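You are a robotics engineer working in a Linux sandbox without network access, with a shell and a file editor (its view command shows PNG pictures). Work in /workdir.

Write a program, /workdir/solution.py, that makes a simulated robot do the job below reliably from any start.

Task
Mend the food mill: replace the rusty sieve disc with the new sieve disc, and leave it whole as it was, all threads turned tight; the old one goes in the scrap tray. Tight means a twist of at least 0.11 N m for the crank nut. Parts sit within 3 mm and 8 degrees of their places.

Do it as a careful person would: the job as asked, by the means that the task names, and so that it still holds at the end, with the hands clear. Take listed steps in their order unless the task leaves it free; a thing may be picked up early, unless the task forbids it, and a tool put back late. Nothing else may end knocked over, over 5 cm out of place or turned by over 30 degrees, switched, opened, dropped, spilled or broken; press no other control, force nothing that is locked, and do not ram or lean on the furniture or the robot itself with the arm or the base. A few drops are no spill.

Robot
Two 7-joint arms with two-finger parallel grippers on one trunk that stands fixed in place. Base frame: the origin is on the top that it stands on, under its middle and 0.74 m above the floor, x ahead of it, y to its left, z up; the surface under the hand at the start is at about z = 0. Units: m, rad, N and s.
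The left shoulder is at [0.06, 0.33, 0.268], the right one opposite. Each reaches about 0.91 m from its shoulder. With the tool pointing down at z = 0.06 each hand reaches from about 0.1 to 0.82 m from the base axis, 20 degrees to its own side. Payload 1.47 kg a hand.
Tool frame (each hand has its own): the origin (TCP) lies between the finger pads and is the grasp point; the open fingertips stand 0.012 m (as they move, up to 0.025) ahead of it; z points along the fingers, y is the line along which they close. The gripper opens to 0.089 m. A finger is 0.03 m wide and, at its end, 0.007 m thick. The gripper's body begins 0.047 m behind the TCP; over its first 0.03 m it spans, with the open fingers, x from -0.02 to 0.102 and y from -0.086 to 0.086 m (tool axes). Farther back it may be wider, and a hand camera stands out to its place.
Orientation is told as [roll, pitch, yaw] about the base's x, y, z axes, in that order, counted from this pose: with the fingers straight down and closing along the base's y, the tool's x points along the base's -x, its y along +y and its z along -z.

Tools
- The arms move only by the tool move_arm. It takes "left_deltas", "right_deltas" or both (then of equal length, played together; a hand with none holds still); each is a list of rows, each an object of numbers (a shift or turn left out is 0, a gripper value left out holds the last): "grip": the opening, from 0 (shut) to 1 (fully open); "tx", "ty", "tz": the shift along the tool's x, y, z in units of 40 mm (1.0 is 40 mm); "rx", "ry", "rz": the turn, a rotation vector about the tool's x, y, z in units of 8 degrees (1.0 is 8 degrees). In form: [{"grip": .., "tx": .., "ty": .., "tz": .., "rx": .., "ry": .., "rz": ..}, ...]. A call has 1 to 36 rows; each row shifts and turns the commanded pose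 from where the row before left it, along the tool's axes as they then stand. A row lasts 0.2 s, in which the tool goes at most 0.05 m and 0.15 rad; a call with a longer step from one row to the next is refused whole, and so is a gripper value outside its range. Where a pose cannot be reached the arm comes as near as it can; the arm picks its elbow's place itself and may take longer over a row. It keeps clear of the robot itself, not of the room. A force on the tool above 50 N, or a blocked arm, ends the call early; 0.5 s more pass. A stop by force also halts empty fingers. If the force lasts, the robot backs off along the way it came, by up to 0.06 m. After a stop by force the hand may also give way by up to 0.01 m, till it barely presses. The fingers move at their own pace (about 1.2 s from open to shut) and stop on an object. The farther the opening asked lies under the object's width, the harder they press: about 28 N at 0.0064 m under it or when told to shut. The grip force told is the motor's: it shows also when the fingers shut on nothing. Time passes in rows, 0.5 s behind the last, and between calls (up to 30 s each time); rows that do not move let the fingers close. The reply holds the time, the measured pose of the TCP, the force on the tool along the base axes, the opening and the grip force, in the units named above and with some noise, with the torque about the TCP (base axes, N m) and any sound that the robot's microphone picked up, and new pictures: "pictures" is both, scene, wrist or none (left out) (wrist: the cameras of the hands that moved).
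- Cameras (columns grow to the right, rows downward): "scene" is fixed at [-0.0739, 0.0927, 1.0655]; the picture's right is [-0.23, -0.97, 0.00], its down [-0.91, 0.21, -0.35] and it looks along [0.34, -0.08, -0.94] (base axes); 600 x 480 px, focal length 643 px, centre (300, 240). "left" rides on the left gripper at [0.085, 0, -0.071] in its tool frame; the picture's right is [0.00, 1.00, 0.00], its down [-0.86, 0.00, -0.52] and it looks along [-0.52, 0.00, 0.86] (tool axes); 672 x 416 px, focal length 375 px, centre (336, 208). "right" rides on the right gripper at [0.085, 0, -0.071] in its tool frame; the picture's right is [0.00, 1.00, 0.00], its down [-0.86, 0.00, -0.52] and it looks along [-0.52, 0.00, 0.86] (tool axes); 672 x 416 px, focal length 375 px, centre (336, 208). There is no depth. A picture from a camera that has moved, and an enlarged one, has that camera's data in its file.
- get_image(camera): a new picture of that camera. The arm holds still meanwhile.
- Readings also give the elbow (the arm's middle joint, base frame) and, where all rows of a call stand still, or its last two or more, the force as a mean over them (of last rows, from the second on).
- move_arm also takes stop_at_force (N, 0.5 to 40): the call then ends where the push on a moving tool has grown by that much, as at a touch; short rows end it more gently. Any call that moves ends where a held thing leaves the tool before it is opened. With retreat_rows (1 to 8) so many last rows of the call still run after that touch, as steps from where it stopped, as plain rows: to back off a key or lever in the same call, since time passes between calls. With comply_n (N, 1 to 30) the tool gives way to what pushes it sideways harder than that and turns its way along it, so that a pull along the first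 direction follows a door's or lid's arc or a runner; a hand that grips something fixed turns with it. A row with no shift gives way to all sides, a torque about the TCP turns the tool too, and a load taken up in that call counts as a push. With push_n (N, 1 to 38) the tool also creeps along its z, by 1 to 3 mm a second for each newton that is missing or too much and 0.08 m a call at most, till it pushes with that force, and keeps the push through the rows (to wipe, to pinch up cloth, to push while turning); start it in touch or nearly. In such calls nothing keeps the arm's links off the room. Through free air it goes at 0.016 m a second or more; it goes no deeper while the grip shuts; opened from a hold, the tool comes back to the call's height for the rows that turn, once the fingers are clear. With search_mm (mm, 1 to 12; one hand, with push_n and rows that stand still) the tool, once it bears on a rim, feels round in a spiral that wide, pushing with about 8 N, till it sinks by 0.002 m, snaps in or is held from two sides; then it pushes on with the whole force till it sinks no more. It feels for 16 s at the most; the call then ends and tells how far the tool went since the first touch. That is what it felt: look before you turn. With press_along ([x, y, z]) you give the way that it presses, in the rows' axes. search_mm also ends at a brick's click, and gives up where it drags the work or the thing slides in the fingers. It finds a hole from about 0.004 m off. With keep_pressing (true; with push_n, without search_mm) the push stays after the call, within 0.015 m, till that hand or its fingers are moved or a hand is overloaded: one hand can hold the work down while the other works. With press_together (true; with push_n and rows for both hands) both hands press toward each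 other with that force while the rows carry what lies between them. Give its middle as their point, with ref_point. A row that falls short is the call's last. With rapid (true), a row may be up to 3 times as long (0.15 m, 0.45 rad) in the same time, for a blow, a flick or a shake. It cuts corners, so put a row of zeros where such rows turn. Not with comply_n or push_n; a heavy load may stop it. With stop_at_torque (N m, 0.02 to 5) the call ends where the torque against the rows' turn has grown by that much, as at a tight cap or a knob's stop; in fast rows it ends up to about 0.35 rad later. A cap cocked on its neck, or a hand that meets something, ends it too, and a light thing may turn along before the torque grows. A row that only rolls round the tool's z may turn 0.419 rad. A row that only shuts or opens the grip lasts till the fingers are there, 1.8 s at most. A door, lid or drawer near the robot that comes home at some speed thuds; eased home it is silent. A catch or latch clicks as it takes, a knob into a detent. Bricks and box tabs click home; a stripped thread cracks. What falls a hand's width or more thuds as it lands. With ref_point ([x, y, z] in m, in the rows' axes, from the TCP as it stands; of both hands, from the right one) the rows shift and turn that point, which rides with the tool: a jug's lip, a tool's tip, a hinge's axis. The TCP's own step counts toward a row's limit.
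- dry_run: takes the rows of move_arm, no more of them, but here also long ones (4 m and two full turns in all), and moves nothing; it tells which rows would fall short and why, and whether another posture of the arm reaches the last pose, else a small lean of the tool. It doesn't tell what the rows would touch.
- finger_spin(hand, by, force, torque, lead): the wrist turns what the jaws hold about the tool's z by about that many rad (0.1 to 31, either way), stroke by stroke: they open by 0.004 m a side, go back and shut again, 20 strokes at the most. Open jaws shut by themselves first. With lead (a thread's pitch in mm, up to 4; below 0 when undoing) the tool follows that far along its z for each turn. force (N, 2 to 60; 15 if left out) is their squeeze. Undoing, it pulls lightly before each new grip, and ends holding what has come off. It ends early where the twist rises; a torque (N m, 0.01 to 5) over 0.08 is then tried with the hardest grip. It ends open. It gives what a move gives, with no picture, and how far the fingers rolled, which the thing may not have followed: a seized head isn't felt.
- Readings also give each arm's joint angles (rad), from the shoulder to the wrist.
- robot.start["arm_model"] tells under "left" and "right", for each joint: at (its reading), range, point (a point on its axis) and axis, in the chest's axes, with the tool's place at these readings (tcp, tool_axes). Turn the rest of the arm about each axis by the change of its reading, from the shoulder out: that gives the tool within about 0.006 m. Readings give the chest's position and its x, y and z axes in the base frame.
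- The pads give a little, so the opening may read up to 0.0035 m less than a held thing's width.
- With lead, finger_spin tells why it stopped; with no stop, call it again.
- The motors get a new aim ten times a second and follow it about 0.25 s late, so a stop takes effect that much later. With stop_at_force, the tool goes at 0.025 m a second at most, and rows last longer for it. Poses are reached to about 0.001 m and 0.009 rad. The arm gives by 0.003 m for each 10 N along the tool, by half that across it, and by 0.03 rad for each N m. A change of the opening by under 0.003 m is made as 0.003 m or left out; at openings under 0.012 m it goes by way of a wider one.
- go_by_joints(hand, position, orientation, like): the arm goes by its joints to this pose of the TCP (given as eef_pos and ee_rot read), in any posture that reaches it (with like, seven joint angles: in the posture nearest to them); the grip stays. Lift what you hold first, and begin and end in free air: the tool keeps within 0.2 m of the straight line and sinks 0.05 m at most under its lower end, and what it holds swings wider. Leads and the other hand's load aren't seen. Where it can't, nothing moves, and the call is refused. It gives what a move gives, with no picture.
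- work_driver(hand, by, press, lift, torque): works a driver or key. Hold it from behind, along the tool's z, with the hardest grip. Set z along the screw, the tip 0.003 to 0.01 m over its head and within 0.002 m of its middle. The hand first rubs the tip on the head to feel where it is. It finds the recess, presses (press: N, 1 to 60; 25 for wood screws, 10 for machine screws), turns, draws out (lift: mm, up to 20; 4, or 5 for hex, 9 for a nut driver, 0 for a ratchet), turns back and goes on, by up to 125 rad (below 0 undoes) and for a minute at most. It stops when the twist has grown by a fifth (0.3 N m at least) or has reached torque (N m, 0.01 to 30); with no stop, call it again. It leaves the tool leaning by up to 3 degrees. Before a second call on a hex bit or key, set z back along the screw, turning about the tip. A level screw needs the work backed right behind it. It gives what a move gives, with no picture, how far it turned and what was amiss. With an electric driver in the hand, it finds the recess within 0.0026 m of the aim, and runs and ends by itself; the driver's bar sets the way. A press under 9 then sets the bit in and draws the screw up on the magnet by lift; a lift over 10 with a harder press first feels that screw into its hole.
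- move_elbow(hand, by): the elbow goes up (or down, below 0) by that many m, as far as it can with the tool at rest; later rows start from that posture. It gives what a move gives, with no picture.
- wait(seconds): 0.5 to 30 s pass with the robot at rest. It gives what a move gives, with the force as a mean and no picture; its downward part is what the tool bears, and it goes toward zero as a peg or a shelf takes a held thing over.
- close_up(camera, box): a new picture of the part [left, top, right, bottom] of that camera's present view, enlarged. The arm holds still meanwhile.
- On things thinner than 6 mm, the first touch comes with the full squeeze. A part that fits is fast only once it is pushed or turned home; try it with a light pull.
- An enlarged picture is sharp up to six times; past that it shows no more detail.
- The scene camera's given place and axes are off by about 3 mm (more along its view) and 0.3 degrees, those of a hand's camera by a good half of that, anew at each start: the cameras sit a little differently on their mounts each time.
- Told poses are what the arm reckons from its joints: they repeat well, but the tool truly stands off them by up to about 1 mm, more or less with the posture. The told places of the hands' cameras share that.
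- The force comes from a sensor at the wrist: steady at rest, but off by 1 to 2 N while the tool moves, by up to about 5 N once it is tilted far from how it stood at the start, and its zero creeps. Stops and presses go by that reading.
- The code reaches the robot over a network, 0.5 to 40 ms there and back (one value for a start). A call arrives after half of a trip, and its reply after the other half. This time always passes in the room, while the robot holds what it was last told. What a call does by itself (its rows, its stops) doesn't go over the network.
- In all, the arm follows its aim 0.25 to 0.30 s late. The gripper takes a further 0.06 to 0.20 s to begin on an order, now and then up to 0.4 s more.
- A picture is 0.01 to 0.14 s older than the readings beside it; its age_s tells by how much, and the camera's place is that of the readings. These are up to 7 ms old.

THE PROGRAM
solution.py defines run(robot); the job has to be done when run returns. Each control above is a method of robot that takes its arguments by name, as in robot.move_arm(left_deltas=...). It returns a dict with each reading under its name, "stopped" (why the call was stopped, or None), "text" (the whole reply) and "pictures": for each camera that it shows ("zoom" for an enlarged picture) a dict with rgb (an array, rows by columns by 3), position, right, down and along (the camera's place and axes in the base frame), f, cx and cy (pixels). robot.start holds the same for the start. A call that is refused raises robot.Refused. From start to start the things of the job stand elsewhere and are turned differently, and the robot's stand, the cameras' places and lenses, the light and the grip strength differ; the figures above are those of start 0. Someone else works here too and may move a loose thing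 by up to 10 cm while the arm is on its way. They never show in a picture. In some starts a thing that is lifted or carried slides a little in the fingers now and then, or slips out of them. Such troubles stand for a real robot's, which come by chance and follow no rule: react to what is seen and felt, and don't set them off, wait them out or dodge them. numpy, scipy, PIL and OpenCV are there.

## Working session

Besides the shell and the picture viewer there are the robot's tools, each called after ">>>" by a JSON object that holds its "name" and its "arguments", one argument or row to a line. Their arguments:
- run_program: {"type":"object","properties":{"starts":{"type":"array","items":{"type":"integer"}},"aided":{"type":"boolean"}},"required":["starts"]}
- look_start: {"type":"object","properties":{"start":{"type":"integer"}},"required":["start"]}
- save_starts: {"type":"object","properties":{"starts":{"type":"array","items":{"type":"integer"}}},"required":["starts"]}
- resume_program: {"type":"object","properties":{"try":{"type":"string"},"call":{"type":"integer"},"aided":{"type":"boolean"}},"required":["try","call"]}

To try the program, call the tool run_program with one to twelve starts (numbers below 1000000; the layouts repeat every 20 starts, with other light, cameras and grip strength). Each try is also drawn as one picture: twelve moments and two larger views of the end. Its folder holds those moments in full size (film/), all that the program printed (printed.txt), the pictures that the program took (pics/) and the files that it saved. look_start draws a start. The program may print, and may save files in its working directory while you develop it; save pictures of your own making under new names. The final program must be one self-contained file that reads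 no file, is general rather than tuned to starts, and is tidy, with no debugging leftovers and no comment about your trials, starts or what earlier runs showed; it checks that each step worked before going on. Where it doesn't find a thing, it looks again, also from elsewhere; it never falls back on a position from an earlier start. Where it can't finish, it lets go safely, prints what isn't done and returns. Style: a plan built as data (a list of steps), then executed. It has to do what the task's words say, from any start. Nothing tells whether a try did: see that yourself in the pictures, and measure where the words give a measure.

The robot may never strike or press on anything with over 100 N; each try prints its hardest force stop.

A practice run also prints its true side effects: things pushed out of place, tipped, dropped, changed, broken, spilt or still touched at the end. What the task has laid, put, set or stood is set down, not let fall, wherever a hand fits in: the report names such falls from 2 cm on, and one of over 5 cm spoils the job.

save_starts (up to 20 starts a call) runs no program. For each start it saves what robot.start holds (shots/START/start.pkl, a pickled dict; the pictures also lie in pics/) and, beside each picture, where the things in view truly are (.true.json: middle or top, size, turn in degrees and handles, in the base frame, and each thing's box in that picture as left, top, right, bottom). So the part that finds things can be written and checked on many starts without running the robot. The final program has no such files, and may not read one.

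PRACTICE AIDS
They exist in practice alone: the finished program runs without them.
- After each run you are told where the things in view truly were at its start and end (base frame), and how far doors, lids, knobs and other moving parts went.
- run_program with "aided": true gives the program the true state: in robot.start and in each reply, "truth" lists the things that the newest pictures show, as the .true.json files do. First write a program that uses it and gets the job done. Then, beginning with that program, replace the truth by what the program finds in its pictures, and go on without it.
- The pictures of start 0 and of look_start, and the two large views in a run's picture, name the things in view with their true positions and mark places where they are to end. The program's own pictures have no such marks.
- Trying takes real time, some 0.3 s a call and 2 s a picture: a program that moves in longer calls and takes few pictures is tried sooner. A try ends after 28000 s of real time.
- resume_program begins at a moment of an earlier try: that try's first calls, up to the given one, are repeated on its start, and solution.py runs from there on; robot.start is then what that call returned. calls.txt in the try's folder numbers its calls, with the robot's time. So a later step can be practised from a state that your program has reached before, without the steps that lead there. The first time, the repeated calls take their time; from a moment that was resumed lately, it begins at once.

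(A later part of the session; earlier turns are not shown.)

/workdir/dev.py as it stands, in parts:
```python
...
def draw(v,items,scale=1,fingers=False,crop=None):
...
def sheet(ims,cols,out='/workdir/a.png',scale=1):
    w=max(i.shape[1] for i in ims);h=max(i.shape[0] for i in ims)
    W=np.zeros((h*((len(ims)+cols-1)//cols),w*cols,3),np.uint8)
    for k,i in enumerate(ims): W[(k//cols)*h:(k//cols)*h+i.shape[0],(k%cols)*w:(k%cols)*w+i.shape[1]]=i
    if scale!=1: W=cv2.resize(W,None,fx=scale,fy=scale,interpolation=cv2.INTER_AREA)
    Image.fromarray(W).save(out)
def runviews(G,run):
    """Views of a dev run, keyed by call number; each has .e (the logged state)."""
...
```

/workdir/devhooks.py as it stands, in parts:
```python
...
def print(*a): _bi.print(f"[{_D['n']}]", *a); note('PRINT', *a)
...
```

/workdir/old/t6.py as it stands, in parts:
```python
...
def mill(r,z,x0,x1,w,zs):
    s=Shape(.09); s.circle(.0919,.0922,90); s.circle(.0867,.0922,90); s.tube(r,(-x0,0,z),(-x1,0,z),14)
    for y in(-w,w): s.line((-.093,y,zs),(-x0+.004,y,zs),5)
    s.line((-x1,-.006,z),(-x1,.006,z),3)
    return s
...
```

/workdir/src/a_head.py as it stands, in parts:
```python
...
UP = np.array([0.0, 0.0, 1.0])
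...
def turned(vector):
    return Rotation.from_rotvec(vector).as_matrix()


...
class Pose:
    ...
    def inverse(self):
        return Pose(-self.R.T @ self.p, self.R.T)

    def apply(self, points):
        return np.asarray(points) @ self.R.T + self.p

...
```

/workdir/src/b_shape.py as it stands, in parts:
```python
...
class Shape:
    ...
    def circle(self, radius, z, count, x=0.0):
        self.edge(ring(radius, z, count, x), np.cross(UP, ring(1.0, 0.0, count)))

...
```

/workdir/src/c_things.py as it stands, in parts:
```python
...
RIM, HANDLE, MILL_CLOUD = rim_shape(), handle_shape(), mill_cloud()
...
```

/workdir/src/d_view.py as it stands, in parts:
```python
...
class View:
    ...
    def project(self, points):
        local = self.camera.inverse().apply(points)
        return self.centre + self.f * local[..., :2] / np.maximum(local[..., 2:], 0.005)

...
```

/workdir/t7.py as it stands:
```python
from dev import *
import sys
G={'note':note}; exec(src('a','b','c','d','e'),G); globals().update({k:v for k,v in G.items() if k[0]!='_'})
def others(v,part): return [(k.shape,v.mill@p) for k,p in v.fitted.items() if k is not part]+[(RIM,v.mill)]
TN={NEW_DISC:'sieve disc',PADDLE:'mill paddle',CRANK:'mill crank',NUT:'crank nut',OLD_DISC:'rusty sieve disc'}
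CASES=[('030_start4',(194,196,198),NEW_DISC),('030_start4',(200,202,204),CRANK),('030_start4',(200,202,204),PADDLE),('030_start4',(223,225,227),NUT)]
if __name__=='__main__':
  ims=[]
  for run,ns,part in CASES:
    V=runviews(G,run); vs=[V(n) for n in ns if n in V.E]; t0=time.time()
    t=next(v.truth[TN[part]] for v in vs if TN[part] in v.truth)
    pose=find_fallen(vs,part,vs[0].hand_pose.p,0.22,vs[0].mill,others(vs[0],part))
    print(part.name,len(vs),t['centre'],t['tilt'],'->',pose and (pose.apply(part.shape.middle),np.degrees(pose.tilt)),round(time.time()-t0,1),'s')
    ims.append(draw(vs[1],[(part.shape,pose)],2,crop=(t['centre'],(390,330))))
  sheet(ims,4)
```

```bash
cd /workdir; ls runs | tail -12; echo ---- 7; cut -c1-230 runs/035_start7/log.txt | awk '/put the crank back/{f=1} f' | grep -v "tug\|undo\| rim \| handle \|food mill bowl" | head -50
```

```text
034_start12
034_start18
034_start20
034_start21
035_start11
035_start12
035_start18
035_start20
035_start21
035_start22
035_start23
035_start7
---- 7
  [208 396s] ===== put the crank back
  [209 396s] chosen right 0.0116 6 0 [ 0.4415 -0.3303  0.028 ] [0. 0. 0.] 1.5822
  [213 405s] standing crank [(0.82, array([ 0.442, -0.33 ,  0.   ]), 1.0)]
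  [213 405s]    truth crank err mm [-1.9 -0.1 -0.2] yaw -90.7 -91.0 tilt 0.0 0 at [0.443, -0.362, 0.017]
  [216 410s] near crank 0.0675 [ 445.9 -333.3    0. ] 146.8425 [0. 0. 0.] 2
  [216 410s] PRINT put the crank back: the crank is not where it was expected
  [217 417s] ===== put the crank back
  [218 417s] chosen right 0.0003 6 0 [ 0.4415 -0.3304  0.028 ] [ 0.  0. -0.] 1.5815
  [222 423s] standing crank [(0.01, array([ 0.425, -0.326,  0.   ]), 0.0), (0.86, array([ 0.377, -0.31 ,  0.   ]), 0.75), (0.68, array([ 0.377, -0.31 ,  0.   ]), 0.0)]
  [222 423s]    truth crank err mm [-1.8  0.6 -0.2] yaw -102.1 -102.0 tilt 0.0 0 at [0.372, -0.342, 0.017]
  [223 423s] chosen right 0.0466 6 0 [ 0.3768 -0.3104  0.028 ] [0. 0. 0.] 1.8434
  [228 432s] standing crank [(0.82, array([ 0.377, -0.31 ,  0.   ]), 1.0)]
  [228 432s]    truth crank err mm [-2.1  0.8 -0.2] yaw -102.3 -102.0 tilt 0.0 0 at [0.372, -0.342, 0.017]
  [231 437s] near crank 0.8736 [ 377.1 -310.1    0. ] -102.2708 [0. 0. 0.] 1
  [231 437s]    truth crank err mm [-1.6  1.  -0.2] yaw -102.3 -102.0 tilt 0.0 0 at [0.372, -0.342, 0.017]
  [235 444s] held crank 0.815 [ -1.2  -1.  -28.7] [-0.1563  0.6286 -0.    ] 0.9127 | 0.8153 [ -0.8  -1.1 -29.2] [-0.1737  0.6874  0.    ] 0.9844
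  [235 444s]    truth crank err mm [-1.9  0.8 -0.4] yaw -69.7 -70.0 tilt 0.5 0 at [0.318, -0.081, 0.164]
  [235 444s] near paddle 0.5942 [305.5 -51.1  36. ] -70.3667 [0. 0. 0.] 1
  [235 444s]    truth paddle err mm [-1.5 -0.6  0. ] yaw -70.4 -71.0 tilt 0.0 0 at [0.31, -0.059, 0.07]
  [240 452s] enter [ 0.3065 -0.0516  0.1368] [ 0.3067 -0.0517  0.1227]
  [243 457s] down 0.0002 [0.4, -0.2, 0.9]
  [246 460s] near crank 0.7594 [305.9 -51.   95.5] -70.9692 [ 1.   8.5 -0. ] 1
  [246 460s]    truth crank err mm [-1.3 -0.1  0.4] yaw -71.0 -71.0 tilt 8.6 10 at [0.318, -0.083, 0.107]
  [246 460s] ===== start the crank nut on its thread
  [247 460s] chosen right 0.0141 118 0 [ 0.378  -0.2596  0.0275] [ 0.  0. -0.] 2.7047
  [251 469s] standing crank nut [(0.69, array([ 0.378, -0.26 ,  0.   ]), 1.0)]
  [251 469s]    truth crank nut err mm [-1.7  0.5 -0.5] yaw 114.7 -40.0 tilt 0.0 0 at [0.38, -0.26, 0.009]
  [254 474s] near crank nut 0.644 [ 378.4 -259.7    0. ] 114.6612 [0. 0. 0.] 1
  [254 474s]    truth crank nut err mm [-1.6  0.3 -0.5] yaw 114.7 -40.0 tilt 0.0 0 at [0.38, -0.26, 0.009]
  [258 483s] held crank nut 0.7657 [ -2.    0.1 -27.2] [0.1917 0.1354 0.    ] 0.0001 | 0.7574 [ -2.7   0.1 -26.7] [-0.5785 -0.0466 -0.    ] -0.0019
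  [258 483s]    truth crank nut err mm [-1.9 -0.7 -0. ] yaw -86.1 120.0 tilt 0.3 0 at [0.306, -0.05, 0.155]
  [261 489s] nut on post [ 0.3061 -0.0516  0.1163] [0.3, -0.6, 0.5]
  [263 498s] first stroke [ 0.3071 -0.0508  0.115 ] [2.9, 0.8, 2.7] 2.489
  [267 502s] ===== turn the crank nut tight
  [269 512s] do 5.351 0.0 False [ 0.3061 -0.0505  0.1397] 0.02 0.0297 2.594
  [271 522s] do 5.34 0.0 False [ 0.3071 -0.0487  0.1402] 0.02 0.03 2.599
  [273 531s] do 5.349 0.0 False [ 0.3063 -0.0498  0.139 ] 0.0 0.0297 2.613
  [275 541s] do 5.363 0.0 False [ 0.3064 -0.05    0.1378] 0.02 0.0281 2.615
  [277 552s] do 4.237 1.031 False [ 0.3064 -0.0501  0.1375] 0.03 0.0281 2.515
  [280 572s] do 0.0 5.263 False [ 0.3062 -0.0493  0.1364] 0.01 0.0297 2.52
  [282 579s] do 0.0 5.27 True [ 0.3068 -0.0501  0.1381] -0.09 0.029 -2.122
  [283 580s] snug 0.07 0.029 [0.0, -0.9, 2.7] [ 0.3069 -0.0501  0.1381] -13.1212
  [284 582s] snug 0.06 0.0287 [0.4, -0.8, 3.1] [ 0.3072 -0.0501  0.138 ] -15.986
  [285 583s] snug -0.02 0.0284 [0.5, -1.1, 3.1] [ 0.3074 -0.0502  0.138 ] -18.507
  [286 584s] snug 0.02 0.0281 [0.6, -1.4, 3.3] [ 0.3074 -0.0502  0.1379] -20.971
  [287 585s] snug 0.09 0.0281 [0.4, -2.2, 3.4] [ 0.3074 -0.0503  0.1379] -23.3198
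  [288 586s] snug 0.11 0.0281 [0.6, -1.8, 3.2] [ 0.3074 -0.0503  0.1379] -25.8407
  [289 588s] snug 0.12 0.0281 [0.2, -1.9, 3.3] [ 0.3074 -0.0504  0.1379] -28.4187
  [290 589s] snug 0.13 0.0281 [2.7, -1.4, 2.3] [ 0.3073 -0.0504  0.1379] -30.8255
  [291 590s] snug 0.14 0.0281 [0.9, -3.6, 4.3] [ 0.3073 -0.0504  0.1379] -33.1747
```

```bash
cd /workdir && echo ---- 11; cut -c1-230 runs/035_start11/log.txt | awk '/lift the crank off/{f=1} /put the rusty/{f=0} f' | grep -v "tug\|undo\| rim \| handle \|food mill bowl" | head -70; echo ---- 20;  cut -c1-230 runs/035_start20/log.txt | awk '/put the paddle back/{f=1} /start the crank nut/{f=0} f' | grep -v "tug\|undo\| rim \| handle \|food mill bowl" | head -110
```

```text
---- 11
  [83 168s] ===== lift the crank off and lay it aside
  [84 168s] chosen right 0.0357 2 0 [ 0.2501 -0.0351  0.122 ] [ 0.  0. -0.] 2.684
  [87 173s] near crank 0.7535 [249.9 -34.6  98.2] -94.0036 [-0.1 14.   0. ] 1
  [87 173s]    truth crank err mm [0.5 0.6 0.8] yaw -94.0 -94.0 tilt 14.0 15 at [0.247, -0.07, 0.106]
  [91 180s] near crank 0.7954 [249.6 -34.6  97.3] -93.9774 [ 0.  14.3  0. ] 1
  [91 180s]    truth crank err mm [ 0.1  0.6 -0.2] yaw -94.0 -94.0 tilt 14.3 15 at [0.247, -0.07, 0.106]
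  [93 185s] spot [0.42 0.09 0.  ] 0.3184
  [94 185s] chosen right 0.0687 35 0 [0.4147 0.12   0.0278] [-0.3681 -0.4302  0.    ] 2.2911
  [95 187s] STOP move_arm stopped in row 10 (right hand): the held thing left the tool; the commanded pose is now the measured one
  [95 187s] PRINT SOUND thud
  [95 187s] PRINT lift the crank off and lay it aside: the crank slipped out of the fingers
  [102 199s] anchors 0
  [102 199s] anchors 200
  [102 199s] fallen crank [(0.62, array([0.246, 0.207, 0.026]), 52), (0.59, array([0.246, 0.219, 0.025]), 52), (0.57, array([0.241, 0.228, 0.019]), 51), (0.52, array([0.239, 0.234, 0.042]), 129), (0.48, array([0.256, 0.216, 0.038]
  [108 211s] anchors 136
  [108 211s] anchors 138
  [108 211s] fallen crank [(0.68, array([0.442, 0.103, 0.01 ]), 49), (0.68, array([0.436, 0.106, 0.017]), 49), (0.68, array([0.438, 0.103, 0.013]), 49), (0.62, array([0.444, 0.105, 0.011]), 50), (0.62, array([0.453, 0.111, 0.009])
  [108 211s]    truth crank err mm [ 8.1 11.4 35. ] yaw 112.5 53.0 tilt 48.8 165 at [0.436, 0.103, 0.009]
  [108 211s] none right 0 0 0
  [118 243s] mount left [-0.1  0.2  1.5] [ 0.0691  0.0716 -0.    ] [0.85, 0.93, 0.94, 0.86]
  [118 243s] none left 0 0 0
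  [120 252s] chosen right 0.6214 1495 0 [0.444  0.122  0.0895] [31.1 14.3  0. ] 1.1197
  [127 271s] PRINT lift the crank off and lay it aside: the fingers shut to 0.0 m, not on the crank
  [137 290s] anchors 0
  [137 290s] anchors 22
  [137 290s] fallen crank [(0.77, array([0.415, 0.076, 0.019]), 167), (0.61, array([0.415, 0.076, 0.016]), 151), (0.53, array([0.416, 0.077, 0.029]), 158), (0.51, array([0.415, 0.074, 0.021]), 155), (0.49, array([0.418, 0.075, 0.0
  [137 290s]    truth crank err mm [0.4 0.1 0.6] yaw -157.4 53.0 tilt 167.0 165 at [0.436, 0.103, 0.009]
  [137 290s] none right 0 0 0
  [138 297s] none left 0 0 0
  [139 297s] dry right hand would fall short: row 12, 13, 14 (row 12: the arm is stretched; short by 0.002 m and 0.14 rad; another posture of the arm reaches the last pose)
  [140 297s] chosen right 4.3757 197 1 [0.4155 0.0783 0.0309] [  3.4 -23.4   0. ] 3.1023
  [147 324s] spot [ 0.43 -0.33  0.  ] 0.3454
  [148 324s] chosen right 3.0534 490 0 [ 0.4143 -0.3375  0.0263] [ 0.2 61.8  0. ] 2.679
  [153 335s] held crank 0.2922 [ -3.   -0.1 -11.3] [  -0.2 -144.2    0. ] 0.828 | 0.4521 [-10.3  -2.1 -23.1] [  35.9 -118.2    0. ] -16.2692
  [153 335s] held crank 0.4521 [-10.3  -2.1 -23.1] [  35.9 -118.2    0. ] -16.2692 | 0.4521 [-10.3  -2.1 -23.1] [  35.9 -118.2    0. ] -16.2692
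  [153 335s] ground 26 26
  [154 335s] chosen right 3.0486 490 0 [ 0.4155 -0.3397  0.0263] [ 0.2 61.8  0. ] 2.5227
  [156 343s] contact True -0.0012 82.4962
  [167 365s] anchors 0
  [167 365s] anchors 129
  [167 365s] fallen crank [(0.51, array([ 0.486, -0.314,  0.014]), 83), (0.48, array([ 0.489, -0.312,  0.022]), 100), (0.48, array([ 0.49, -0.31,  0.02]), 103), (0.47, array([ 0.487, -0.314,  0.018]), 87), (0.46, array([ 0.486, -0
  [167 365s]    truth crank err mm [ 1.   1.1 -2. ] yaw 102.5 98.0 tilt 83.4 78 at [0.463, -0.287, 0.016]
  [167 365s] none right 0 0 0
  [168 370s] none left 0 0 0
  [169 370s] chosen right 0.7234 53 0 [ 0.4629 -0.3203  0.0326] [-8.7 59.  -0. ] 3.0809
  [177 398s] spot [ 0.43 -0.33  0.  ] 0.345
  [178 398s] chosen right 0.0575 210 0 [ 0.4055 -0.3572  0.0295] [ -0.3 -24.2  -0. ] 4.4214
  [183 410s] held crank 0.5935 [  2.6  -1.2 -30.8] [-24.    3.4  -0. ] -1.8192 | 0.7194 [  4.1  -0.2 -30.3] [-19.1   4.    0. ] -0.7629
  [183 410s]    truth crank err mm [-0.3  0.3  0.1] yaw 21.7 26.0 tilt 4.6 6 at [0.432, -0.332, 0.11]
  [183 410s] ground 92 92
  [184 410s] chosen right 0.0431 175 0 [ 0.401  -0.3507  0.0293] [ -0.9 -19.5  -0. ] 4.5895
  [186 417s] contact True -0.0006 0.1234
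  [189 420s] standing crank [(0.82, array([ 0.402, -0.34 ,  0.   ]), 1.0)]
  [189 420s]    truth crank err mm [ 0.1 -0.2 -0.2] yaw 17.1 18.0 tilt 0.0 0 at [0.432, -0.33, 0.017]
  [189 420s] ===== lift the crank off and lay it aside
  [189 420s] ===== lift the paddle out and lay it aside
  [190 420s] chosen right 0.0004 42 0 [ 0.251  -0.0352  0.1   ] [0. 0. 0.] 4.5821
  [198 435s] near paddle 0.6614 [249.3 -34.7  36. ] -93.6656 [ 0.  0. -0.] 1
  [198 435s]    truth paddle err mm [0.6 0.3 0. ] yaw -93.7 -94.0 tilt 0.0 0 at [0.248, -0.044, 0.07]
  [201 443s] spot [ 0.32 -0.44  0.  ] 0.4229
  [202 443s] chosen right 0.0009 35 0 [ 0.3202 -0.4403  0.0621] [ 0.2292 -0.4011  0.    ] 4.7994
  [206 452s] held paddle 0.6548 [ -0.2  -0.2 -64.8] [ 1.3 -0.4 -0. ] -0.3067 | 0.663 [ -0.3  -0.2 -64.6] [ 1.1 -0.3 -0. ] -0.1358
  [206 452s]    truth paddle err mm [-0.4 -1.4  0.2] yaw 173.1 174.0 tilt 1.4 0 at [0.312, -0.438, 0.121]
  [206 452s] ground 73 72
  [207 452s] chosen right 0.0009 35 0 [ 0.3188 -0.4405  0.0621] [ 0.1 -1.3  0. ] 5.3968
  [213 466s] contact True 0.003 0.1078
  [216 470s] standing paddle [(0.68, array([ 0.319, -0.439, -0.   ]), 1.0)]
  [216 470s]    truth paddle err mm [-0.9 -0.3 -0. ] yaw 139.7 140.0 tilt 0.0 0 at [0.313, -0.433, 0.034]
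---- 20
  [188 362s] ===== put the paddle back
  [189 362s] chosen right 0.1561 126 0 [ 0.4399 -0.4509  0.064 ] [ 0.  0. -0.] 3.1178
  [193 372s] standing paddle [(0.73, array([ 0.44 , -0.451, -0.   ]), 1.0)]
  [193 372s]    truth paddle err mm [ 0.5 -1.2 -0. ] yaw -127.5 -127.0 tilt 0.0 0 at [0.434, -0.457, 0.034]
  [196 376s] near paddle 0.6889 [ 439.7 -450.9   -0. ] -127.2411 [0. 0. 0.] 1
  [196 376s]    truth paddle err mm [ 0.3 -1.1 -0. ] yaw -127.2 -127.0 tilt 0.0 0 at [0.434, -0.457, 0.034]
  [200 384s] held paddle 0.674 [ -0.7  -0.  -64.7] [0.9775 0.8125 0.    ] -1.7606 | 0.6572 [ -0.6  -0.1 -65. ] [ 1.1  1.  -0. ] -1.4368
  [200 384s]    truth paddle err mm [ 0.8 -0.7 -0.4] yaw -141.6 -141.0 tilt 1.0 0 at [0.209, -0.047, 0.182]
  [204 392s] enter [ 0.2181 -0.0412  0.1694] [ 0.2181 -0.0408  0.1007]
  [207 396s] down 0.0526 [0.0, -0.1, -1.1]
  [207 396s] PRINT put the paddle back: the paddle sticks on the post
  [208 399s] spot [ 0.34 -0.29  0.  ] 0.3126
  [209 399s] chosen right 0.0052 35 0 [ 0.3405 -0.2905  0.062 ] [ 0.4 -1.2 -0. ] 4.6479
  [213 407s] held paddle 0.5705 [ -2.9   0.1 -64.9] [0.4115 0.8704 0.    ] -0.3021 | 0.6812 [ -1.4   0.2 -67.4] [ 1.3  0.9 -0. ] -0.0841
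  [213 407s]    truth paddle err mm [ 0.1 -0.5 -0.4] yaw 168.8 169.0 tilt 0.3 1 at [0.331, -0.288, 0.119]
  [213 407s] ground 68 66
  [214 407s] chosen right 0.0026 35 0 [ 0.3407 -0.2902  0.0646] [ 0.3 -1.5 -0. ] 4.6489
  [216 413s] contact True 0.0025 0.2335
  [219 417s] standing paddle [(0.71, array([ 0.34, -0.29,  0.  ]), 1.0)]
  [219 417s]    truth paddle err mm [-0.  -0.3  0. ] yaw 168.6 169.0 tilt 0.0 0 at [0.331, -0.288, 0.034]
  [219 417s] ===== put the paddle back
  [220 417s] chosen right 0.0006 126 0 [ 0.3398 -0.29    0.064 ] [0. 0. 0.] 4.5296
  [224 421s] standing paddle [(0.69, array([ 0.34, -0.29,  0.  ]), 1.0)]
  [224 421s]    truth paddle err mm [ 0.5 -0.2  0. ] yaw 168.8 169.0 tilt 0.0 0 at [0.331, -0.288, 0.034]
  [227 425s] near paddle 0.6941 [ 340.1 -290.2    0. ] 169.2641 [ 0.  0. -0.] 1
  [227 425s]    truth paddle err mm [ 0.3 -0.5  0. ] yaw 169.3 169.0 tilt 0.0 0 at [0.331, -0.288, 0.034]
  [231 432s] held paddle 0.6802 [ -0.4   0.3 -64.5] [0.9287 0.4186 0.    ] 7.0889 | 0.6294 [ -0.9   0.2 -65.6] [ 2.9  1.2 -0. ] 6.9531
  [231 432s]    truth paddle err mm [ 0.9 -1.1 -0.6] yaw -132.7 -132.0 tilt 1.0 0 at [0.211, -0.047, 0.18]
  [233 438s] enter [ 0.2183 -0.0407  0.1689] [ 0.2182 -0.0407  0.1005]
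  [237 446s] down -0.0008 [0.4, -0.8, 0.4]
  [240 449s] near paddle 0.6534 [216.  -40.   33.6] -139.7787 [ 0.637   0.4937 -0.    ] 1
  [240 449s]    truth paddle err mm [-0.9  0.2 -2.4] yaw -139.8 -140.0 tilt 0.8 0 at [0.21, -0.046, 0.07]
  [240 449s] ===== put the crank back
  [241 449s] chosen right 0.0525 6 0 [ 0.3063 -0.4256  0.028 ] [0. 0. 0.] 1.7643
  [245 458s] standing crank [(0.82, array([ 0.306, -0.426,  0.   ]), 1.0)]
  [245 458s]    truth crank err mm [ 0.4 -0.8 -0.2] yaw -122.3 -122.0 tilt 0.0 0 at [0.289, -0.452, 0.017]
  [248 463s] near crank 0.8371 [ 306.3 -425.6    0. ] -122.2905 [0. 0. 0.] 1
  [248 463s]    truth crank err mm [ 0.4 -0.4 -0.2] yaw -122.3 -122.0 tilt 0.0 0 at [0.289, -0.452, 0.017]
  [250 467s] STOP move_arm stopped in row 10 (right hand): the held thing left the tool; the commanded pose is now the measured one
  [250 467s] PRINT SOUND thud
  [250 467s] PRINT put the crank back: the crank slipped out of the fingers
  [257 478s] anchors 0
  [257 478s] anchors 151
  [257 478s] fallen crank [(0.61, array([ 0.344, -0.402,  0.018]), 77), (0.61, array([ 0.344, -0.402,  0.017]), 77), (0.58, array([ 0.344, -0.402,  0.016]), 78), (0.58, array([ 0.344, -0.402,  0.017]), 78), (0.56, array([ 0.344, -
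  [257 478s]    truth crank err mm [ 0.3 -0.8  1.8] yaw -128.1 -133.0 tilt 77.4 78 at [0.334, -0.436, 0.016]
  [257 478s] none right 0 0 0
  [258 482s] none left 0 0 0
  [259 482s] chosen right 0.8982 109 0 [ 0.3215 -0.4703  0.0338] [  3.2 -17.4  -0. ] 3.4526
  [266 505s] spot [ 0.33 -0.28  0.  ] 0.4519
  [267 505s] chosen right 0.0253 490 0 [ 0.3562 -0.3056  0.0347] [-0.3 60.1 -0. ] 2.1491
  [272 517s] held crank 0.8095 [ 27.  -64.8 -21.5] [-59.7  10.3  -0. ] 0.687 | 0.7529 [ 26.7 -64.9 -20.7] [-62.3  10.8   0. ] 0.187
  [272 517s]    truth crank err mm [ 1.5 -1.2  2. ] yaw -17.9 -18.0 tilt 0.8 1 at [0.33, -0.279, 0.106]
  [272 517s] ground 14 14
  [273 517s] chosen right 0.0168 490 0 [ 0.3655 -0.2922  0.033 ] [-1.2 60.6 -0. ] 1.74
  [281 537s] contact True 0.0021 0.3311
  [284 540s] standing crank [(0.86, array([ 0.3  , -0.284,  0.   ]), 1.0)]
  [284 540s]    truth crank err mm [ 0.   0.1 -0.2] yaw 7.9 8.0 tilt 0.0 0 at [0.331, -0.28, 0.017]
  [284 540s] ===== put the crank back
  [285 540s] dry right hand would fall short: row 16 (row 16: the arm would meet the robot's body; short by 0.053 m and 0.0 rad; another posture of the arm reaches the last pose)
  [286 540s] chosen right 0.76 6 1 [ 0.3028 -0.2839  0.0277] [-0.   9.7  0. ] 0.0494
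  [293 557s] standing crank [(0.81, array([ 0.299, -0.284,  0.   ]), 1.0)]
  [293 557s]    truth crank err mm [-0.1  0.1 -0.2] yaw 7.4 8.0 tilt 0.0 0 at [0.331, -0.28, 0.017]
  [296 562s] near crank 0.8721 [ 299.2 -284.2    0. ] 7.461 [ 0.  0. -0.] 1
  [296 562s]    truth crank err mm [-0.3 -0.  -0.2] yaw 7.5 8.0 tilt 0.0 0 at [0.331, -0.28, 0.017]
  [299 566s] STOP move_arm stopped in row 5 (right hand): the held thing left the tool; the commanded pose is now the measured one
  [299 566s] PRINT put the crank back: the crank slipped out of the fingers
  [307 581s] anchors 0
  [307 581s] anchors 235
  [307 581s] fallen crank [(0.89, array([ 0.294, -0.285, -0.001]), 3), (0.89, array([ 0.294, -0.285, -0.001]), 3), (0.89, array([ 0.294, -0.285, -0.002]), 3), (0.88, array([ 0.295, -0.284, -0.002]), 2), (0.88, array([ 0.294, -0.28
  [307 581s]    truth crank err mm [ 0.6  0.1 -2.3] yaw 7.5 7.0 tilt 3.4 0 at [0.325, -0.28, 0.017]
  [307 581s] ===== put the crank back
  [308 581s] chosen right 0.719 6 0 [ 0.2939 -0.285   0.028 ] [0. 0. 0.] 0.0586
  [312 592s] standing crank [(0.8, array([ 0.294, -0.284,  0.   ]), 1.0)]
  [312 592s]    truth crank err mm [-0.  -0.6 -0.2] yaw 6.6 7.0 tilt 0.0 0 at [0.325, -0.28, 0.017]
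  [316 598s] near crank 0.8959 [ 293.5 -284.2    0. ] 6.6691 [0. 0. 0.] 1
  [316 598s]    truth crank err mm [-0.  -0.5 -0.2] yaw 6.7 7.0 tilt 0.0 0 at [0.325, -0.28, 0.017]
  [320 609s] held crank 0.772 [  1.   -0.1 -28.2] [ 0.0557  0.0686 -0.    ] 0.0587 | 0.7777 [  1.5  -0.1 -28.7] [0.0332 0.0616 0.    ] 0.0287
  [320 609s]    truth crank err mm [0.9 1.1 0. ] yaw -139.9 -140.0 tilt 0.1 0 at [0.192, -0.062, 0.164]
  [320 609s] near paddle 0.6226 [217.3 -40.4  36. ] -139.8221 [0. 0. 0.] 1
  [320 609s]    truth paddle err mm [ 0.4 -0.2  0. ] yaw -139.8 -140.0 tilt 0.0 0 at [0.21, -0.046, 0.07]
  [326 620s] enter [ 0.2181 -0.0399  0.1359] [ 0.2182 -0.0398  0.1221]
  [329 624s] down -0.0001 [0.4, -0.8, 4.3]
  [332 627s] near crank 0.7784 [216.9 -40.6  94.8] -139.6915 [0.9 9.  0. ] 1
  [332 627s]    truth crank err mm [-0.1  0.6 -0.6] yaw -139.7 -140.0 tilt 9.1 10 at [0.191, -0.063, 0.107]
```

```bash
cd /workdir && echo ---- 12; cut -c1-200 runs/035_start12/log.txt | awk '/put the paddle back/{f=1} f' | grep -v "tug\|undo\| rim \| handle " | head -110
```

```text
---- 12
  [190 360s] ===== put the paddle back
  [191 360s] chosen right 0.0006 126 0 [ 0.3608 -0.3795  0.064 ] [0. 0. 0.] 3.4541
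  [195 368s] standing paddle [(0.73, array([ 0.361, -0.379,  0.   ]), 1.0)]
  [195 368s]    truth paddle err mm [ 1.  -1.3  0. ] yaw -130.0 -130.0 tilt 0.0 0 at [0.354, -0.385, 0.034]
  [198 372s] near paddle 0.7255 [ 360.5 -379.7    0. ] -129.6012 [0. 0. 0.] 1
  [198 372s]    truth paddle err mm [ 0.7 -1.6  0. ] yaw -129.6 -130.0 tilt 0.0 0 at [0.354, -0.385, 0.034]
  [202 380s] held paddle 0.5432 [  0.7   0.  -64.5] [ 0.9648  0.2082 -0.    ] -0.6771 | 0.6349 [  3.1   0.2 -67. ] [ 1.5  0.6 -0. ] -0.701
  [202 380s]    truth paddle err mm [-1.6 -1.1 -2.8] yaw -89.1 -89.0 tilt 1.4 0 at [0.402, -0.055, 0.181]
  [202 380s]    truth food mill bowl err mm [ 0.9 -0.4  0. ] yaw -90.0 -91.0 tilt 0.0 0 at [0.409, 0.005, 0.059]
  [204 385s] enter [ 0.4052 -0.0448  0.172 ] [ 0.4051 -0.0448  0.1029]
  [205 387s] stalled -0.0035 [-1.1, -0.2, -1.1]
  [208 391s] enter [ 0.4042 -0.045   0.172 ] [ 0.404  -0.0451  0.103 ]
  [211 397s] down -0.0026 [0.0, 0.0, -1.6]
  [214 400s]    truth food mill bowl err mm [ 0.1 -0.5  0. ] yaw -89.0 -89.0 tilt 0.0 0 at [0.411, 0.006, 0.059]
  [214 400s] near paddle 0.5876 [402.8 -45.9  33.7] -96.3331 [0.3162 0.2155 0.    ] 1
  [214 400s]    truth paddle err mm [ 0.7 -0.8 -2.3] yaw -96.3 -97.0 tilt 0.4 0 at [0.401, -0.054, 0.07]
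  [214 400s] ===== put the crank back
  [215 400s] chosen right 0.0153 6 0 [ 0.4884 -0.255   0.028 ] [ 0.  0. -0.] 3.1476
  [219 409s] standing crank [(0.82, array([ 0.489, -0.255,  0.   ]), 1.0)]
  [219 409s]    truth crank err mm [ 0.3 -0.3 -0.2] yaw -170.4 -171.0 tilt 0.0 0 at [0.457, -0.26, 0.017]
  [222 413s] near crank 0.7924 [ 488.7 -255.3    0. ] -170.5566 [ 0.  0. -0.] 1
  [222 413s]    truth crank err mm [ 0.4 -0.5 -0.2] yaw -170.6 -171.0 tilt 0.0 0 at [0.457, -0.26, 0.017]
  [226 421s] held crank 0.6988 [  1.    1.  -27.8] [ 0.1676  0.4798 -0.    ] 0.5176 | 0.6587 [ -1.5   0.8 -25.9] [0.4 3.8 0. ] -0.4229
  [226 421s]    truth crank err mm [ 1.5  0.1 -0.1] yaw -95.7 -97.0 tilt 0.6 0 at [0.399, -0.078, 0.164]
  [226 421s]    truth food mill bowl err mm [ 0.3 -0.5  0. ] yaw -89.0 -89.0 tilt 0.0 0 at [0.411, 0.006, 0.059]
  [226 421s] near paddle 0.6161 [403.6 -45.6  36. ] -97.2229 [ 0.  0. -0.] 1
  [226 421s]    truth paddle err mm [ 1.5 -0.6  0. ] yaw -97.2 -97.0 tilt 0.0 0 at [0.401, -0.054, 0.07]
  [228 425s] enter [ 0.403  -0.0444  0.1356] [ 0.4028 -0.0443  0.1218]
  [231 430s] down 0.0003 [-0.2, -0.4, 0.3]
  [234 433s]    truth food mill bowl err mm [ 0.4 -0.6  0. ] yaw -89.0 -89.0 tilt 0.0 0 at [0.411, 0.006, 0.059]
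  [234 433s] near crank 0.7011 [403.8 -46.7  94.7] -97.2216 [-0.9  8.6  0. ] 1
  [234 433s]    truth crank err mm [ 0.8 -1.3 -0.5] yaw -97.2 -97.0 tilt 8.7 10 at [0.399, -0.079, 0.107]
  [234 433s] ===== start the crank nut on its thread
  [235 433s] chosen right 0.0208 119 0 [ 0.3395 -0.2596  0.0275] [0. 0. 0.] 3.4426
  [239 442s] standing crank nut [(0.66, array([ 0.339, -0.26 ,  0.   ]), 1.0)]
  [239 442s]    truth crank nut err mm [ 0.2 -0.6 -0.5] yaw 151.2 38.0 tilt 0.0 0 at [0.339, -0.259, 0.009]
  [242 447s] near crank nut 0.7194 [ 339.2 -259.9    0. ] 151.18 [0. 0. 0.] 1
  [242 447s]    truth crank nut err mm [ 0.2 -0.9 -0.5] yaw 151.2 38.0 tilt 0.0 0 at [0.339, -0.259, 0.009]
  [246 457s] held crank nut 0.75 [  1.6   0.1 -27.2] [-0.0133 -0.2168 -0.    ] -0.0004 | 0.7495 [  1.4   0.1 -27.1] [-0.046  -0.1604  0.    ] -0.0003
  [246 457s]    truth crank nut err mm [ 1.2 -0.5 -0.4] yaw -17.6 -131.0 tilt 0.5 0 at [0.405, -0.046, 0.155]
  [246 457s]    truth food mill bowl err mm [ 0.2 -0.3  0. ] yaw -89.2 -89.0 tilt 0.0 0 at [0.411, 0.006, 0.059]
  [249 463s] nut on post [ 0.4036 -0.0461  0.116 ] [-0.6, -0.6, -0.3]
  [251 472s] first stroke [ 0.4034 -0.0454  0.1147] [-4.1, -0.5, 4.1] 2.66
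  [259 482s] ===== turn the crank nut tight
  [261 491s] do 5.485 0.0 False [ 0.403  -0.0446  0.1407] 0.01 0.03 2.752
  [263 500s] do 5.497 0.0 False [ 0.4039 -0.0446  0.1392] 0.02 0.03 2.747
  [265 510s] do 5.497 0.0 False [ 0.4033 -0.0451  0.1392] -0.01 0.03 2.747
  [267 519s] do 5.485 0.0 False [ 0.4036 -0.0454  0.137 ] -0.02 0.03 2.74
  [269 532s] do 4.243 1.152 False [ 0.4034 -0.0451  0.1365] 0.01 0.03 2.644
  [272 552s] do 0.0 5.39 True [ 0.405  -0.0448  0.1355] -0.08 0.0295 2.018
  [274 558s] snug 0.09 0.03 [-0.4, -1.8, 2.3] [ 0.404  -0.0453  0.1367] 15.8136
  [275 559s] snug 0.13 0.03 [-0.3, -1.8, 2.3] [ 0.4039 -0.0452  0.1367] 13.1208
  [276 560s] snug 0.14 0.03 [0.2, -1.9, 2.5] [ 0.4039 -0.0452  0.1367] 10.7145
  [277 562s] snug 0.16 0.03 [0.0, -1.8, 2.5] [ 0.4039 -0.0451  0.1367] 8.1936
  [278 563s] snug 0.18 0.03 [-0.2, -1.8, 2.4] [ 0.4039 -0.0451  0.1366] 5.6152
  [279 565s] ===== check that the mill is whole
  [282 568s]    truth food mill bowl err mm [ 1.1 -0.2  0. ] yaw -90.7 -91.0 tilt 0.0 0 at [0.414, 0.006, 0.059]
  [284 572s]    truth food mill bowl err mm [ 1.2 -0.3  0. ] yaw -90.7 -91.0 tilt 0.0 0 at [0.414, 0.006, 0.059]
  [284 572s] near crank nut 0.5894 [406.  -45.3 108.8] -90.7137 [ 0.9882 -0.0082 -0.    ] 1
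  [284 572s]    truth crank nut err mm [ 1.  -0.3  0.3] yaw -90.7 -125.0 tilt 1.0 0 at [0.405, -0.045, 0.117]
  [284 572s] near crank 0.5772 [406.9 -45.8  93.5] -104.4842 [-1.6  0.2 -0. ] 2
  [284 572s]    truth crank err mm [ 1.4 -0.7  0.2] yaw -104.5 -104.0 tilt 1.6 1 at [0.398, -0.076, 0.11]
  [284 572s] near paddle 0.5564 [406.5 -44.9  35.6] -102.2554 [ 0.1614  0.0157 -0.    ] 1
  [284 572s]    truth paddle err mm [ 1.4 -0.7 -0.4] yaw -102.3 -103.0 tilt 0.2 0 at [0.403, -0.053, 0.07]
  [284 572s] near new sieve disc 0.7636 [405.4 -45.1  31.4] -4.324 [ 0.1579 -0.1254  0.    ] 1
  [284 572s]    truth new sieve disc err mm [ 0.4 -1.1 -0.6] yaw -4.3 -54.0 tilt 0.2 0 at [0.405, -0.044, 0.042]
  [284 572s] ===== take the hands clear
  [285 580s] PRINT The mill is mended.
  [285 580s] end
```

```bash
cd /workdir && echo ---- 23; cut -c1-230 runs/035_start23/log.txt | awk '/put the new disc in/{f=1} /put the paddle back/{f=0} f' | grep -v "tug\|undo\| rim \| handle " | head -60; for s in 7 11 18 20 21 22 23; do echo "-- $s"; grep -E " do | snug " runs/035_start$s/log.txt | awk '{ if ($3=="do") printf "\n do %s %s %s tw %s |", $4,$5,$6,$(NF-2); else printf " %s", $4 }'; echo; done
```

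```text
---- 23
  [171 334s] ===== put the new disc in
  [174 340s] chosen right 0.0005 126 0 [ 0.301  -0.3533  0.032 ] [0. 0. 0.] 1.6987
  [178 348s] standing new sieve disc [(0.84, array([ 0.302, -0.352,  0.   ]), 1.0)]
  [178 348s]    truth new sieve disc err mm [-1.1  0.5  0. ] yaw 0.0 -136.0 tilt 0.0 0 at [0.303, -0.353, 0.01]
  [181 352s] near new sieve disc 0.7817 [ 302.  -352.2    0. ] 0.0 [0. 0. 0.] 1
  [181 352s]    truth new sieve disc err mm [-1.   0.8  0. ] yaw 0.0 -136.0 tilt 0.0 0 at [0.303, -0.353, 0.01]
  [184 357s] STOP move_arm stopped in row 6 (right hand): the held thing left the tool; the commanded pose is now the measured one
  [184 357s] PRINT put the new disc in: the new sieve disc slipped out of the fingers
  [192 370s] anchors 1207
  [192 370s] anchors 9041
  [192 370s] fallen new sieve disc [(0.84, array([ 0.3  , -0.351,  0.   ]), 0), (0.84, array([ 0.3  , -0.351,  0.001]), 0), (0.45, array([ 0.246, -0.14 ,  0.053]), 130), (0.43, array([ 0.247, -0.144,  0.058]), 130), (0.41, array([
  [192 370s]    truth new sieve disc err mm [-0.9  0.6  0.5] yaw -32.4 -129.0 tilt 0.5 0 at [0.301, -0.352, 0.01]
  [192 370s] ===== put the new disc in
  [193 370s] chosen right 0.0015 126 0 [ 0.3001 -0.3514  0.032 ] [ 0.  0. -0.] 4.5157
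  [197 380s] standing new sieve disc [(0.79, array([ 0.3  , -0.352,  0.   ]), 1.0)]
  [197 380s]    truth new sieve disc err mm [-0.6  0.3 -0. ] yaw -32.4 -129.0 tilt 0.0 0 at [0.301, -0.352, 0.01]
  [200 385s] near new sieve disc 0.7798 [ 300.5 -351.8    0. ] -32.4029 [0. 0. 0.] 1
  [200 385s]    truth new sieve disc err mm [-0.5  0.2 -0. ] yaw -32.4 -129.0 tilt 0.0 0 at [0.301, -0.352, 0.01]
  [204 392s] held new sieve disc 0.7107 [  0.4  -0.2 -32.4] [ 0.2651  0.3669 -0.    ] 0.0008 | 0.7106 [  0.4  -0.2 -32.4] [0.2616 0.3537 0.    ] 0.0008
  [204 392s]    truth new sieve disc err mm [-0.3  0.2 -0.3] yaw 48.7 -48.0 tilt 0.4 0 at [0.219, -0.089, 0.158]
  [204 392s]    truth food mill bowl err mm [-0.8 -0.2  0. ] yaw -110.7 -111.0 tilt 0.0 0 at [0.245, -0.044, 0.059]
  [207 398s] enter [ 0.2178 -0.0892  0.1555] [ 0.2181 -0.0892  0.0644]
  [209 404s] down -0.0005 [-0.1, 0.0, -0.8]
  [212 408s]    truth food mill bowl err mm [-1.  -0.5  0. ] yaw -110.7 -111.0 tilt 0.0 0 at [0.245, -0.044, 0.059]
  [212 408s] near new sieve disc 0.7822 [217.9 -88.8  31.8] 77.6242 [ 0.2991  0.1313 -0.    ] 1
  [212 408s]    truth new sieve disc err mm [-2.1  0.2 -0.2] yaw 77.6 -20.0 tilt 0.3 0 at [0.22, -0.089, 0.042]
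-- 7

 do 5.351 0.0 False tw 0.02 |
 do 5.34 0.0 False tw 0.02 |
 do 5.349 0.0 False tw 0.0 |
 do 5.363 0.0 False tw 0.02 |
 do 4.237 1.031 False tw 0.03 |
 do 0.0 5.263 False tw 0.01 |
 do 0.0 5.27 True tw -0.09 | 0.07 0.06 -0.02 0.02 0.09 0.11 0.12 0.13 0.14 0.17
-- 11

 do 5.085 0.0 False tw 0.03 |
 do 5.09 0.0 False tw -0.01 |
 do 5.099 0.0 False tw -0.02 |
 do 5.099 0.0 False tw 0.0 |
 do 5.108 0.0 False tw 0.02 |
 do 0.011 5.0 False tw 0.01 |
 do 0.0 5.024 True tw -0.06 | 0.08 0.09 0.1 0.14 0.13 0.17
-- 18

 do 5.45 0.0 False tw 0.0 |
 do 5.467 0.0 False tw 0.03 |
 do 5.459 0.0 False tw 0.04 |
 do 5.474 0.0 False tw 0.03 |
 do 4.081 1.276 False tw 0.02 |
 do 0.0 5.362 True tw 0.03 | 0.16 0.19
-- 20

 do 5.131 0.0 False tw 0.0 |
 do 5.124 0.0 False tw 0.04 |
 do 5.129 0.0 False tw -0.01 |
 do 5.122 0.0 False tw 0.0 |
 do 3.461 1.564 False tw 0.03 |
 do 0.0 5.045 False tw 0.05 |
 do 0.0 5.039 True tw -0.03 | 0.12 0.14 0.16 0.18
-- 21

 do 4.988 0.0 False tw 0.03 |
 do 4.993 0.0 False tw -0.01 |
 do 4.986 0.0 False tw -0.02 |
 do 4.996 0.0 False tw 0.0 |
 do 4.982 0.0 False tw -0.02 |
 do 3.055 1.839 False tw 0.01 |
 do 0.0 4.901 True tw -0.08 | 0.07 0.1 0.12 0.14 0.17
-- 22

 do 5.272 0.0 False tw 0.01 |
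 do 5.239 0.0 False tw -0.01 |
 do 5.255 0.0 False tw 0.02 |
 do 5.262 0.0 False tw -0.02 |
 do 3.898 1.267 False tw 0.03 |
 do 0.0 5.17 False tw 0.03 |
 do 0.0 5.151 True tw -0.07 | 0.09 0.12 0.12 0.14 0.16 0.18
-- 23

 do 4.897 0.0 False tw -0.01 |
 do 4.885 0.0 False tw -0.03 |
 do 4.892 0.0 False tw -0.01 |
 do 4.899 0.0 False tw 0.01 |
 do 4.888 0.0 False tw -0.02 |
 do 2.028 2.765 False tw 0.01 |
 do 0.0 4.816 True tw -0.08 | 0.07 0.09 0.1 0.11 0.13 0.13 0.17
```

```bash
cd /workdir && cat > t8.py <<'EOF'
from t7 import *
ims=[]
V=runviews(G,'034_start20')
for n in (79,81,83,85,87,89):
    v=V(n); im=draw(v,[(RIM,v.mill)],1)
    ims.append(im)
sheet(ims,3)
print(v.mill.p,np.degrees(v.mill.yaw))
EOF
python3 t8.py
```

```text
[ 0.2191 -0.0397  0.    ] -142.14878165146953
```

View /workdir/a.png

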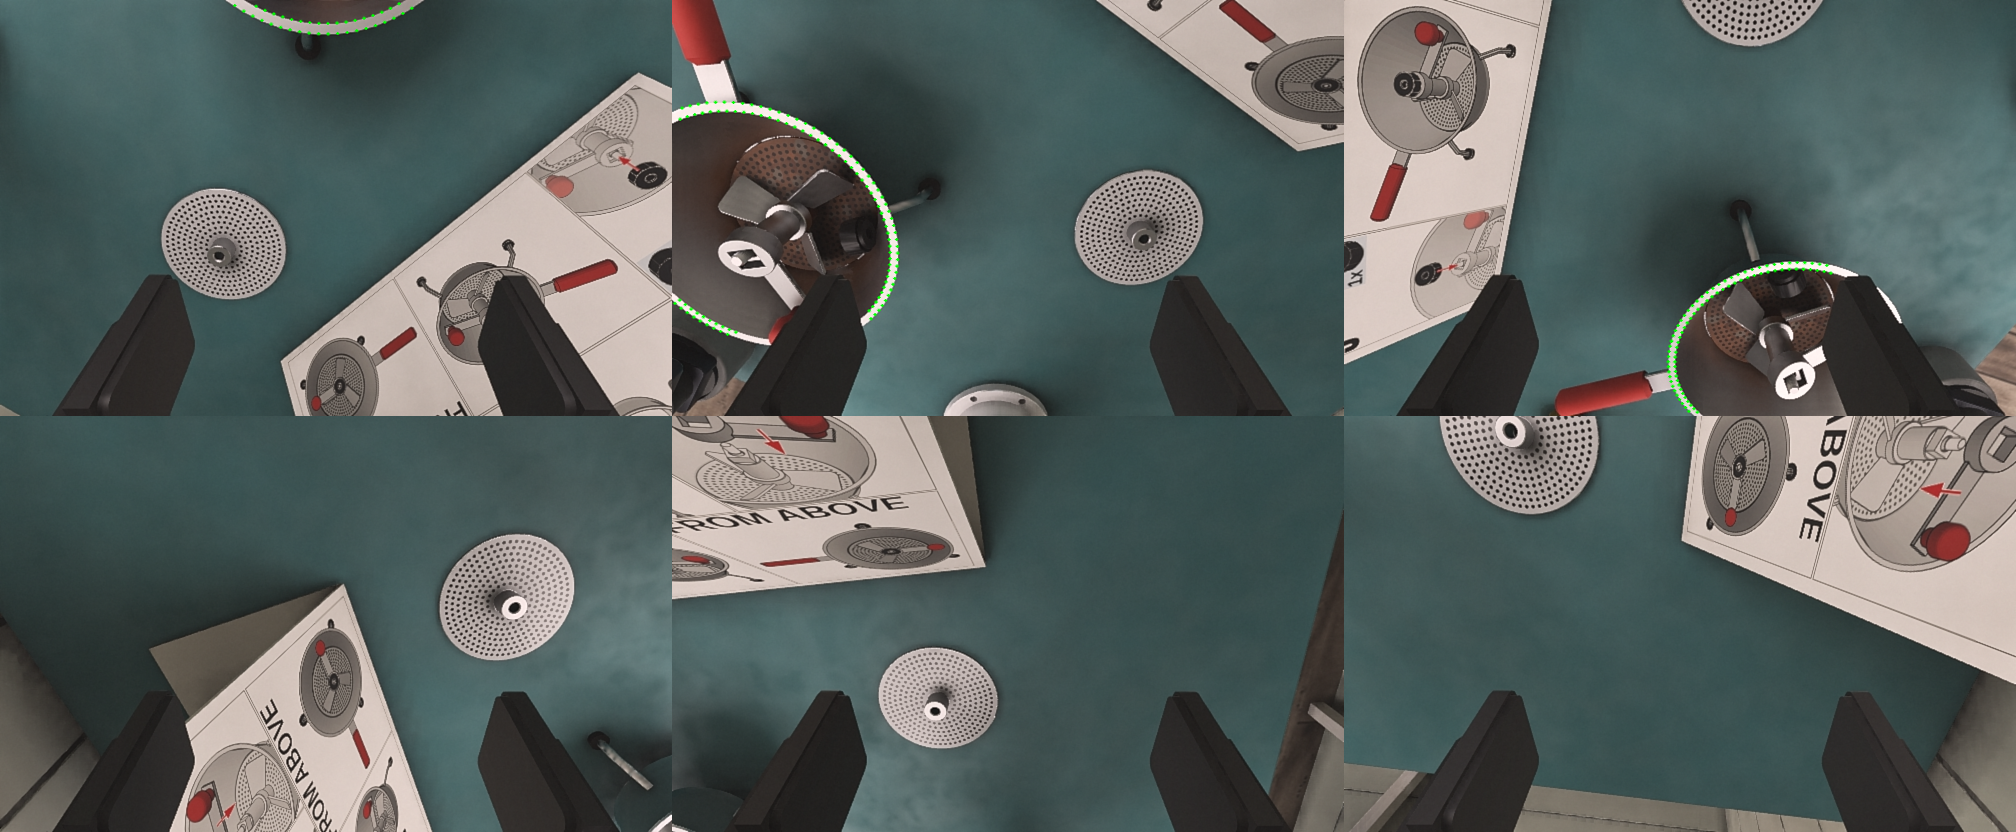

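```bash
cd /workdir && cat > t8.py <<'EOF'
from t7 import *
V=runviews(G,'034_start20')
def ray(v,px): d=v.camera.R@np.r_[(np.array(px)-v.centre)/v.f,1]; return v.camera.p,d/np.linalg.norm(d)
def tri(obs):
    A=np.zeros((3,3));b=np.zeros(3)
    for v,px in obs:
        o,d=ray(v,px); M=np.eye(3)-np.outer(d,d); A+=M;b+=M@o
    return np.linalg.solve(A,b)
p=tri([(V(79),(308,46)),(V(81),(258,186)),(V(83),(397,210))]); q=V(79).mill.inverse().apply(p); print(q,np.hypot(*q[:2]),np.degrees(np.arctan2(q[1],q[0])))
V=runviews(G,'035_start22'); ims=[]
for n in V.ns[2:8]:
    v=V(n); m=V(V.ns[9]).mill; im=v.rgb.copy()
    for a in range(3):
        R=turned(a*2*np.pi/3*UP); f=R@q
        for s in np.linspace(0,1,6):
            x=f+(R@np.array([q[0]*.6,q[1]*.6,0.045])-f)*s
            cv2.circle(im,tuple(v.project(m.apply(x)).astype(int)),1,(255,255,0),-1)
    ims.append(im)
sheet(ims,3)
EOF
python3 t8.py
```

```text
[0.0005 0.0978 0.0016] 0.09779263129256728 89.7230008525602
```

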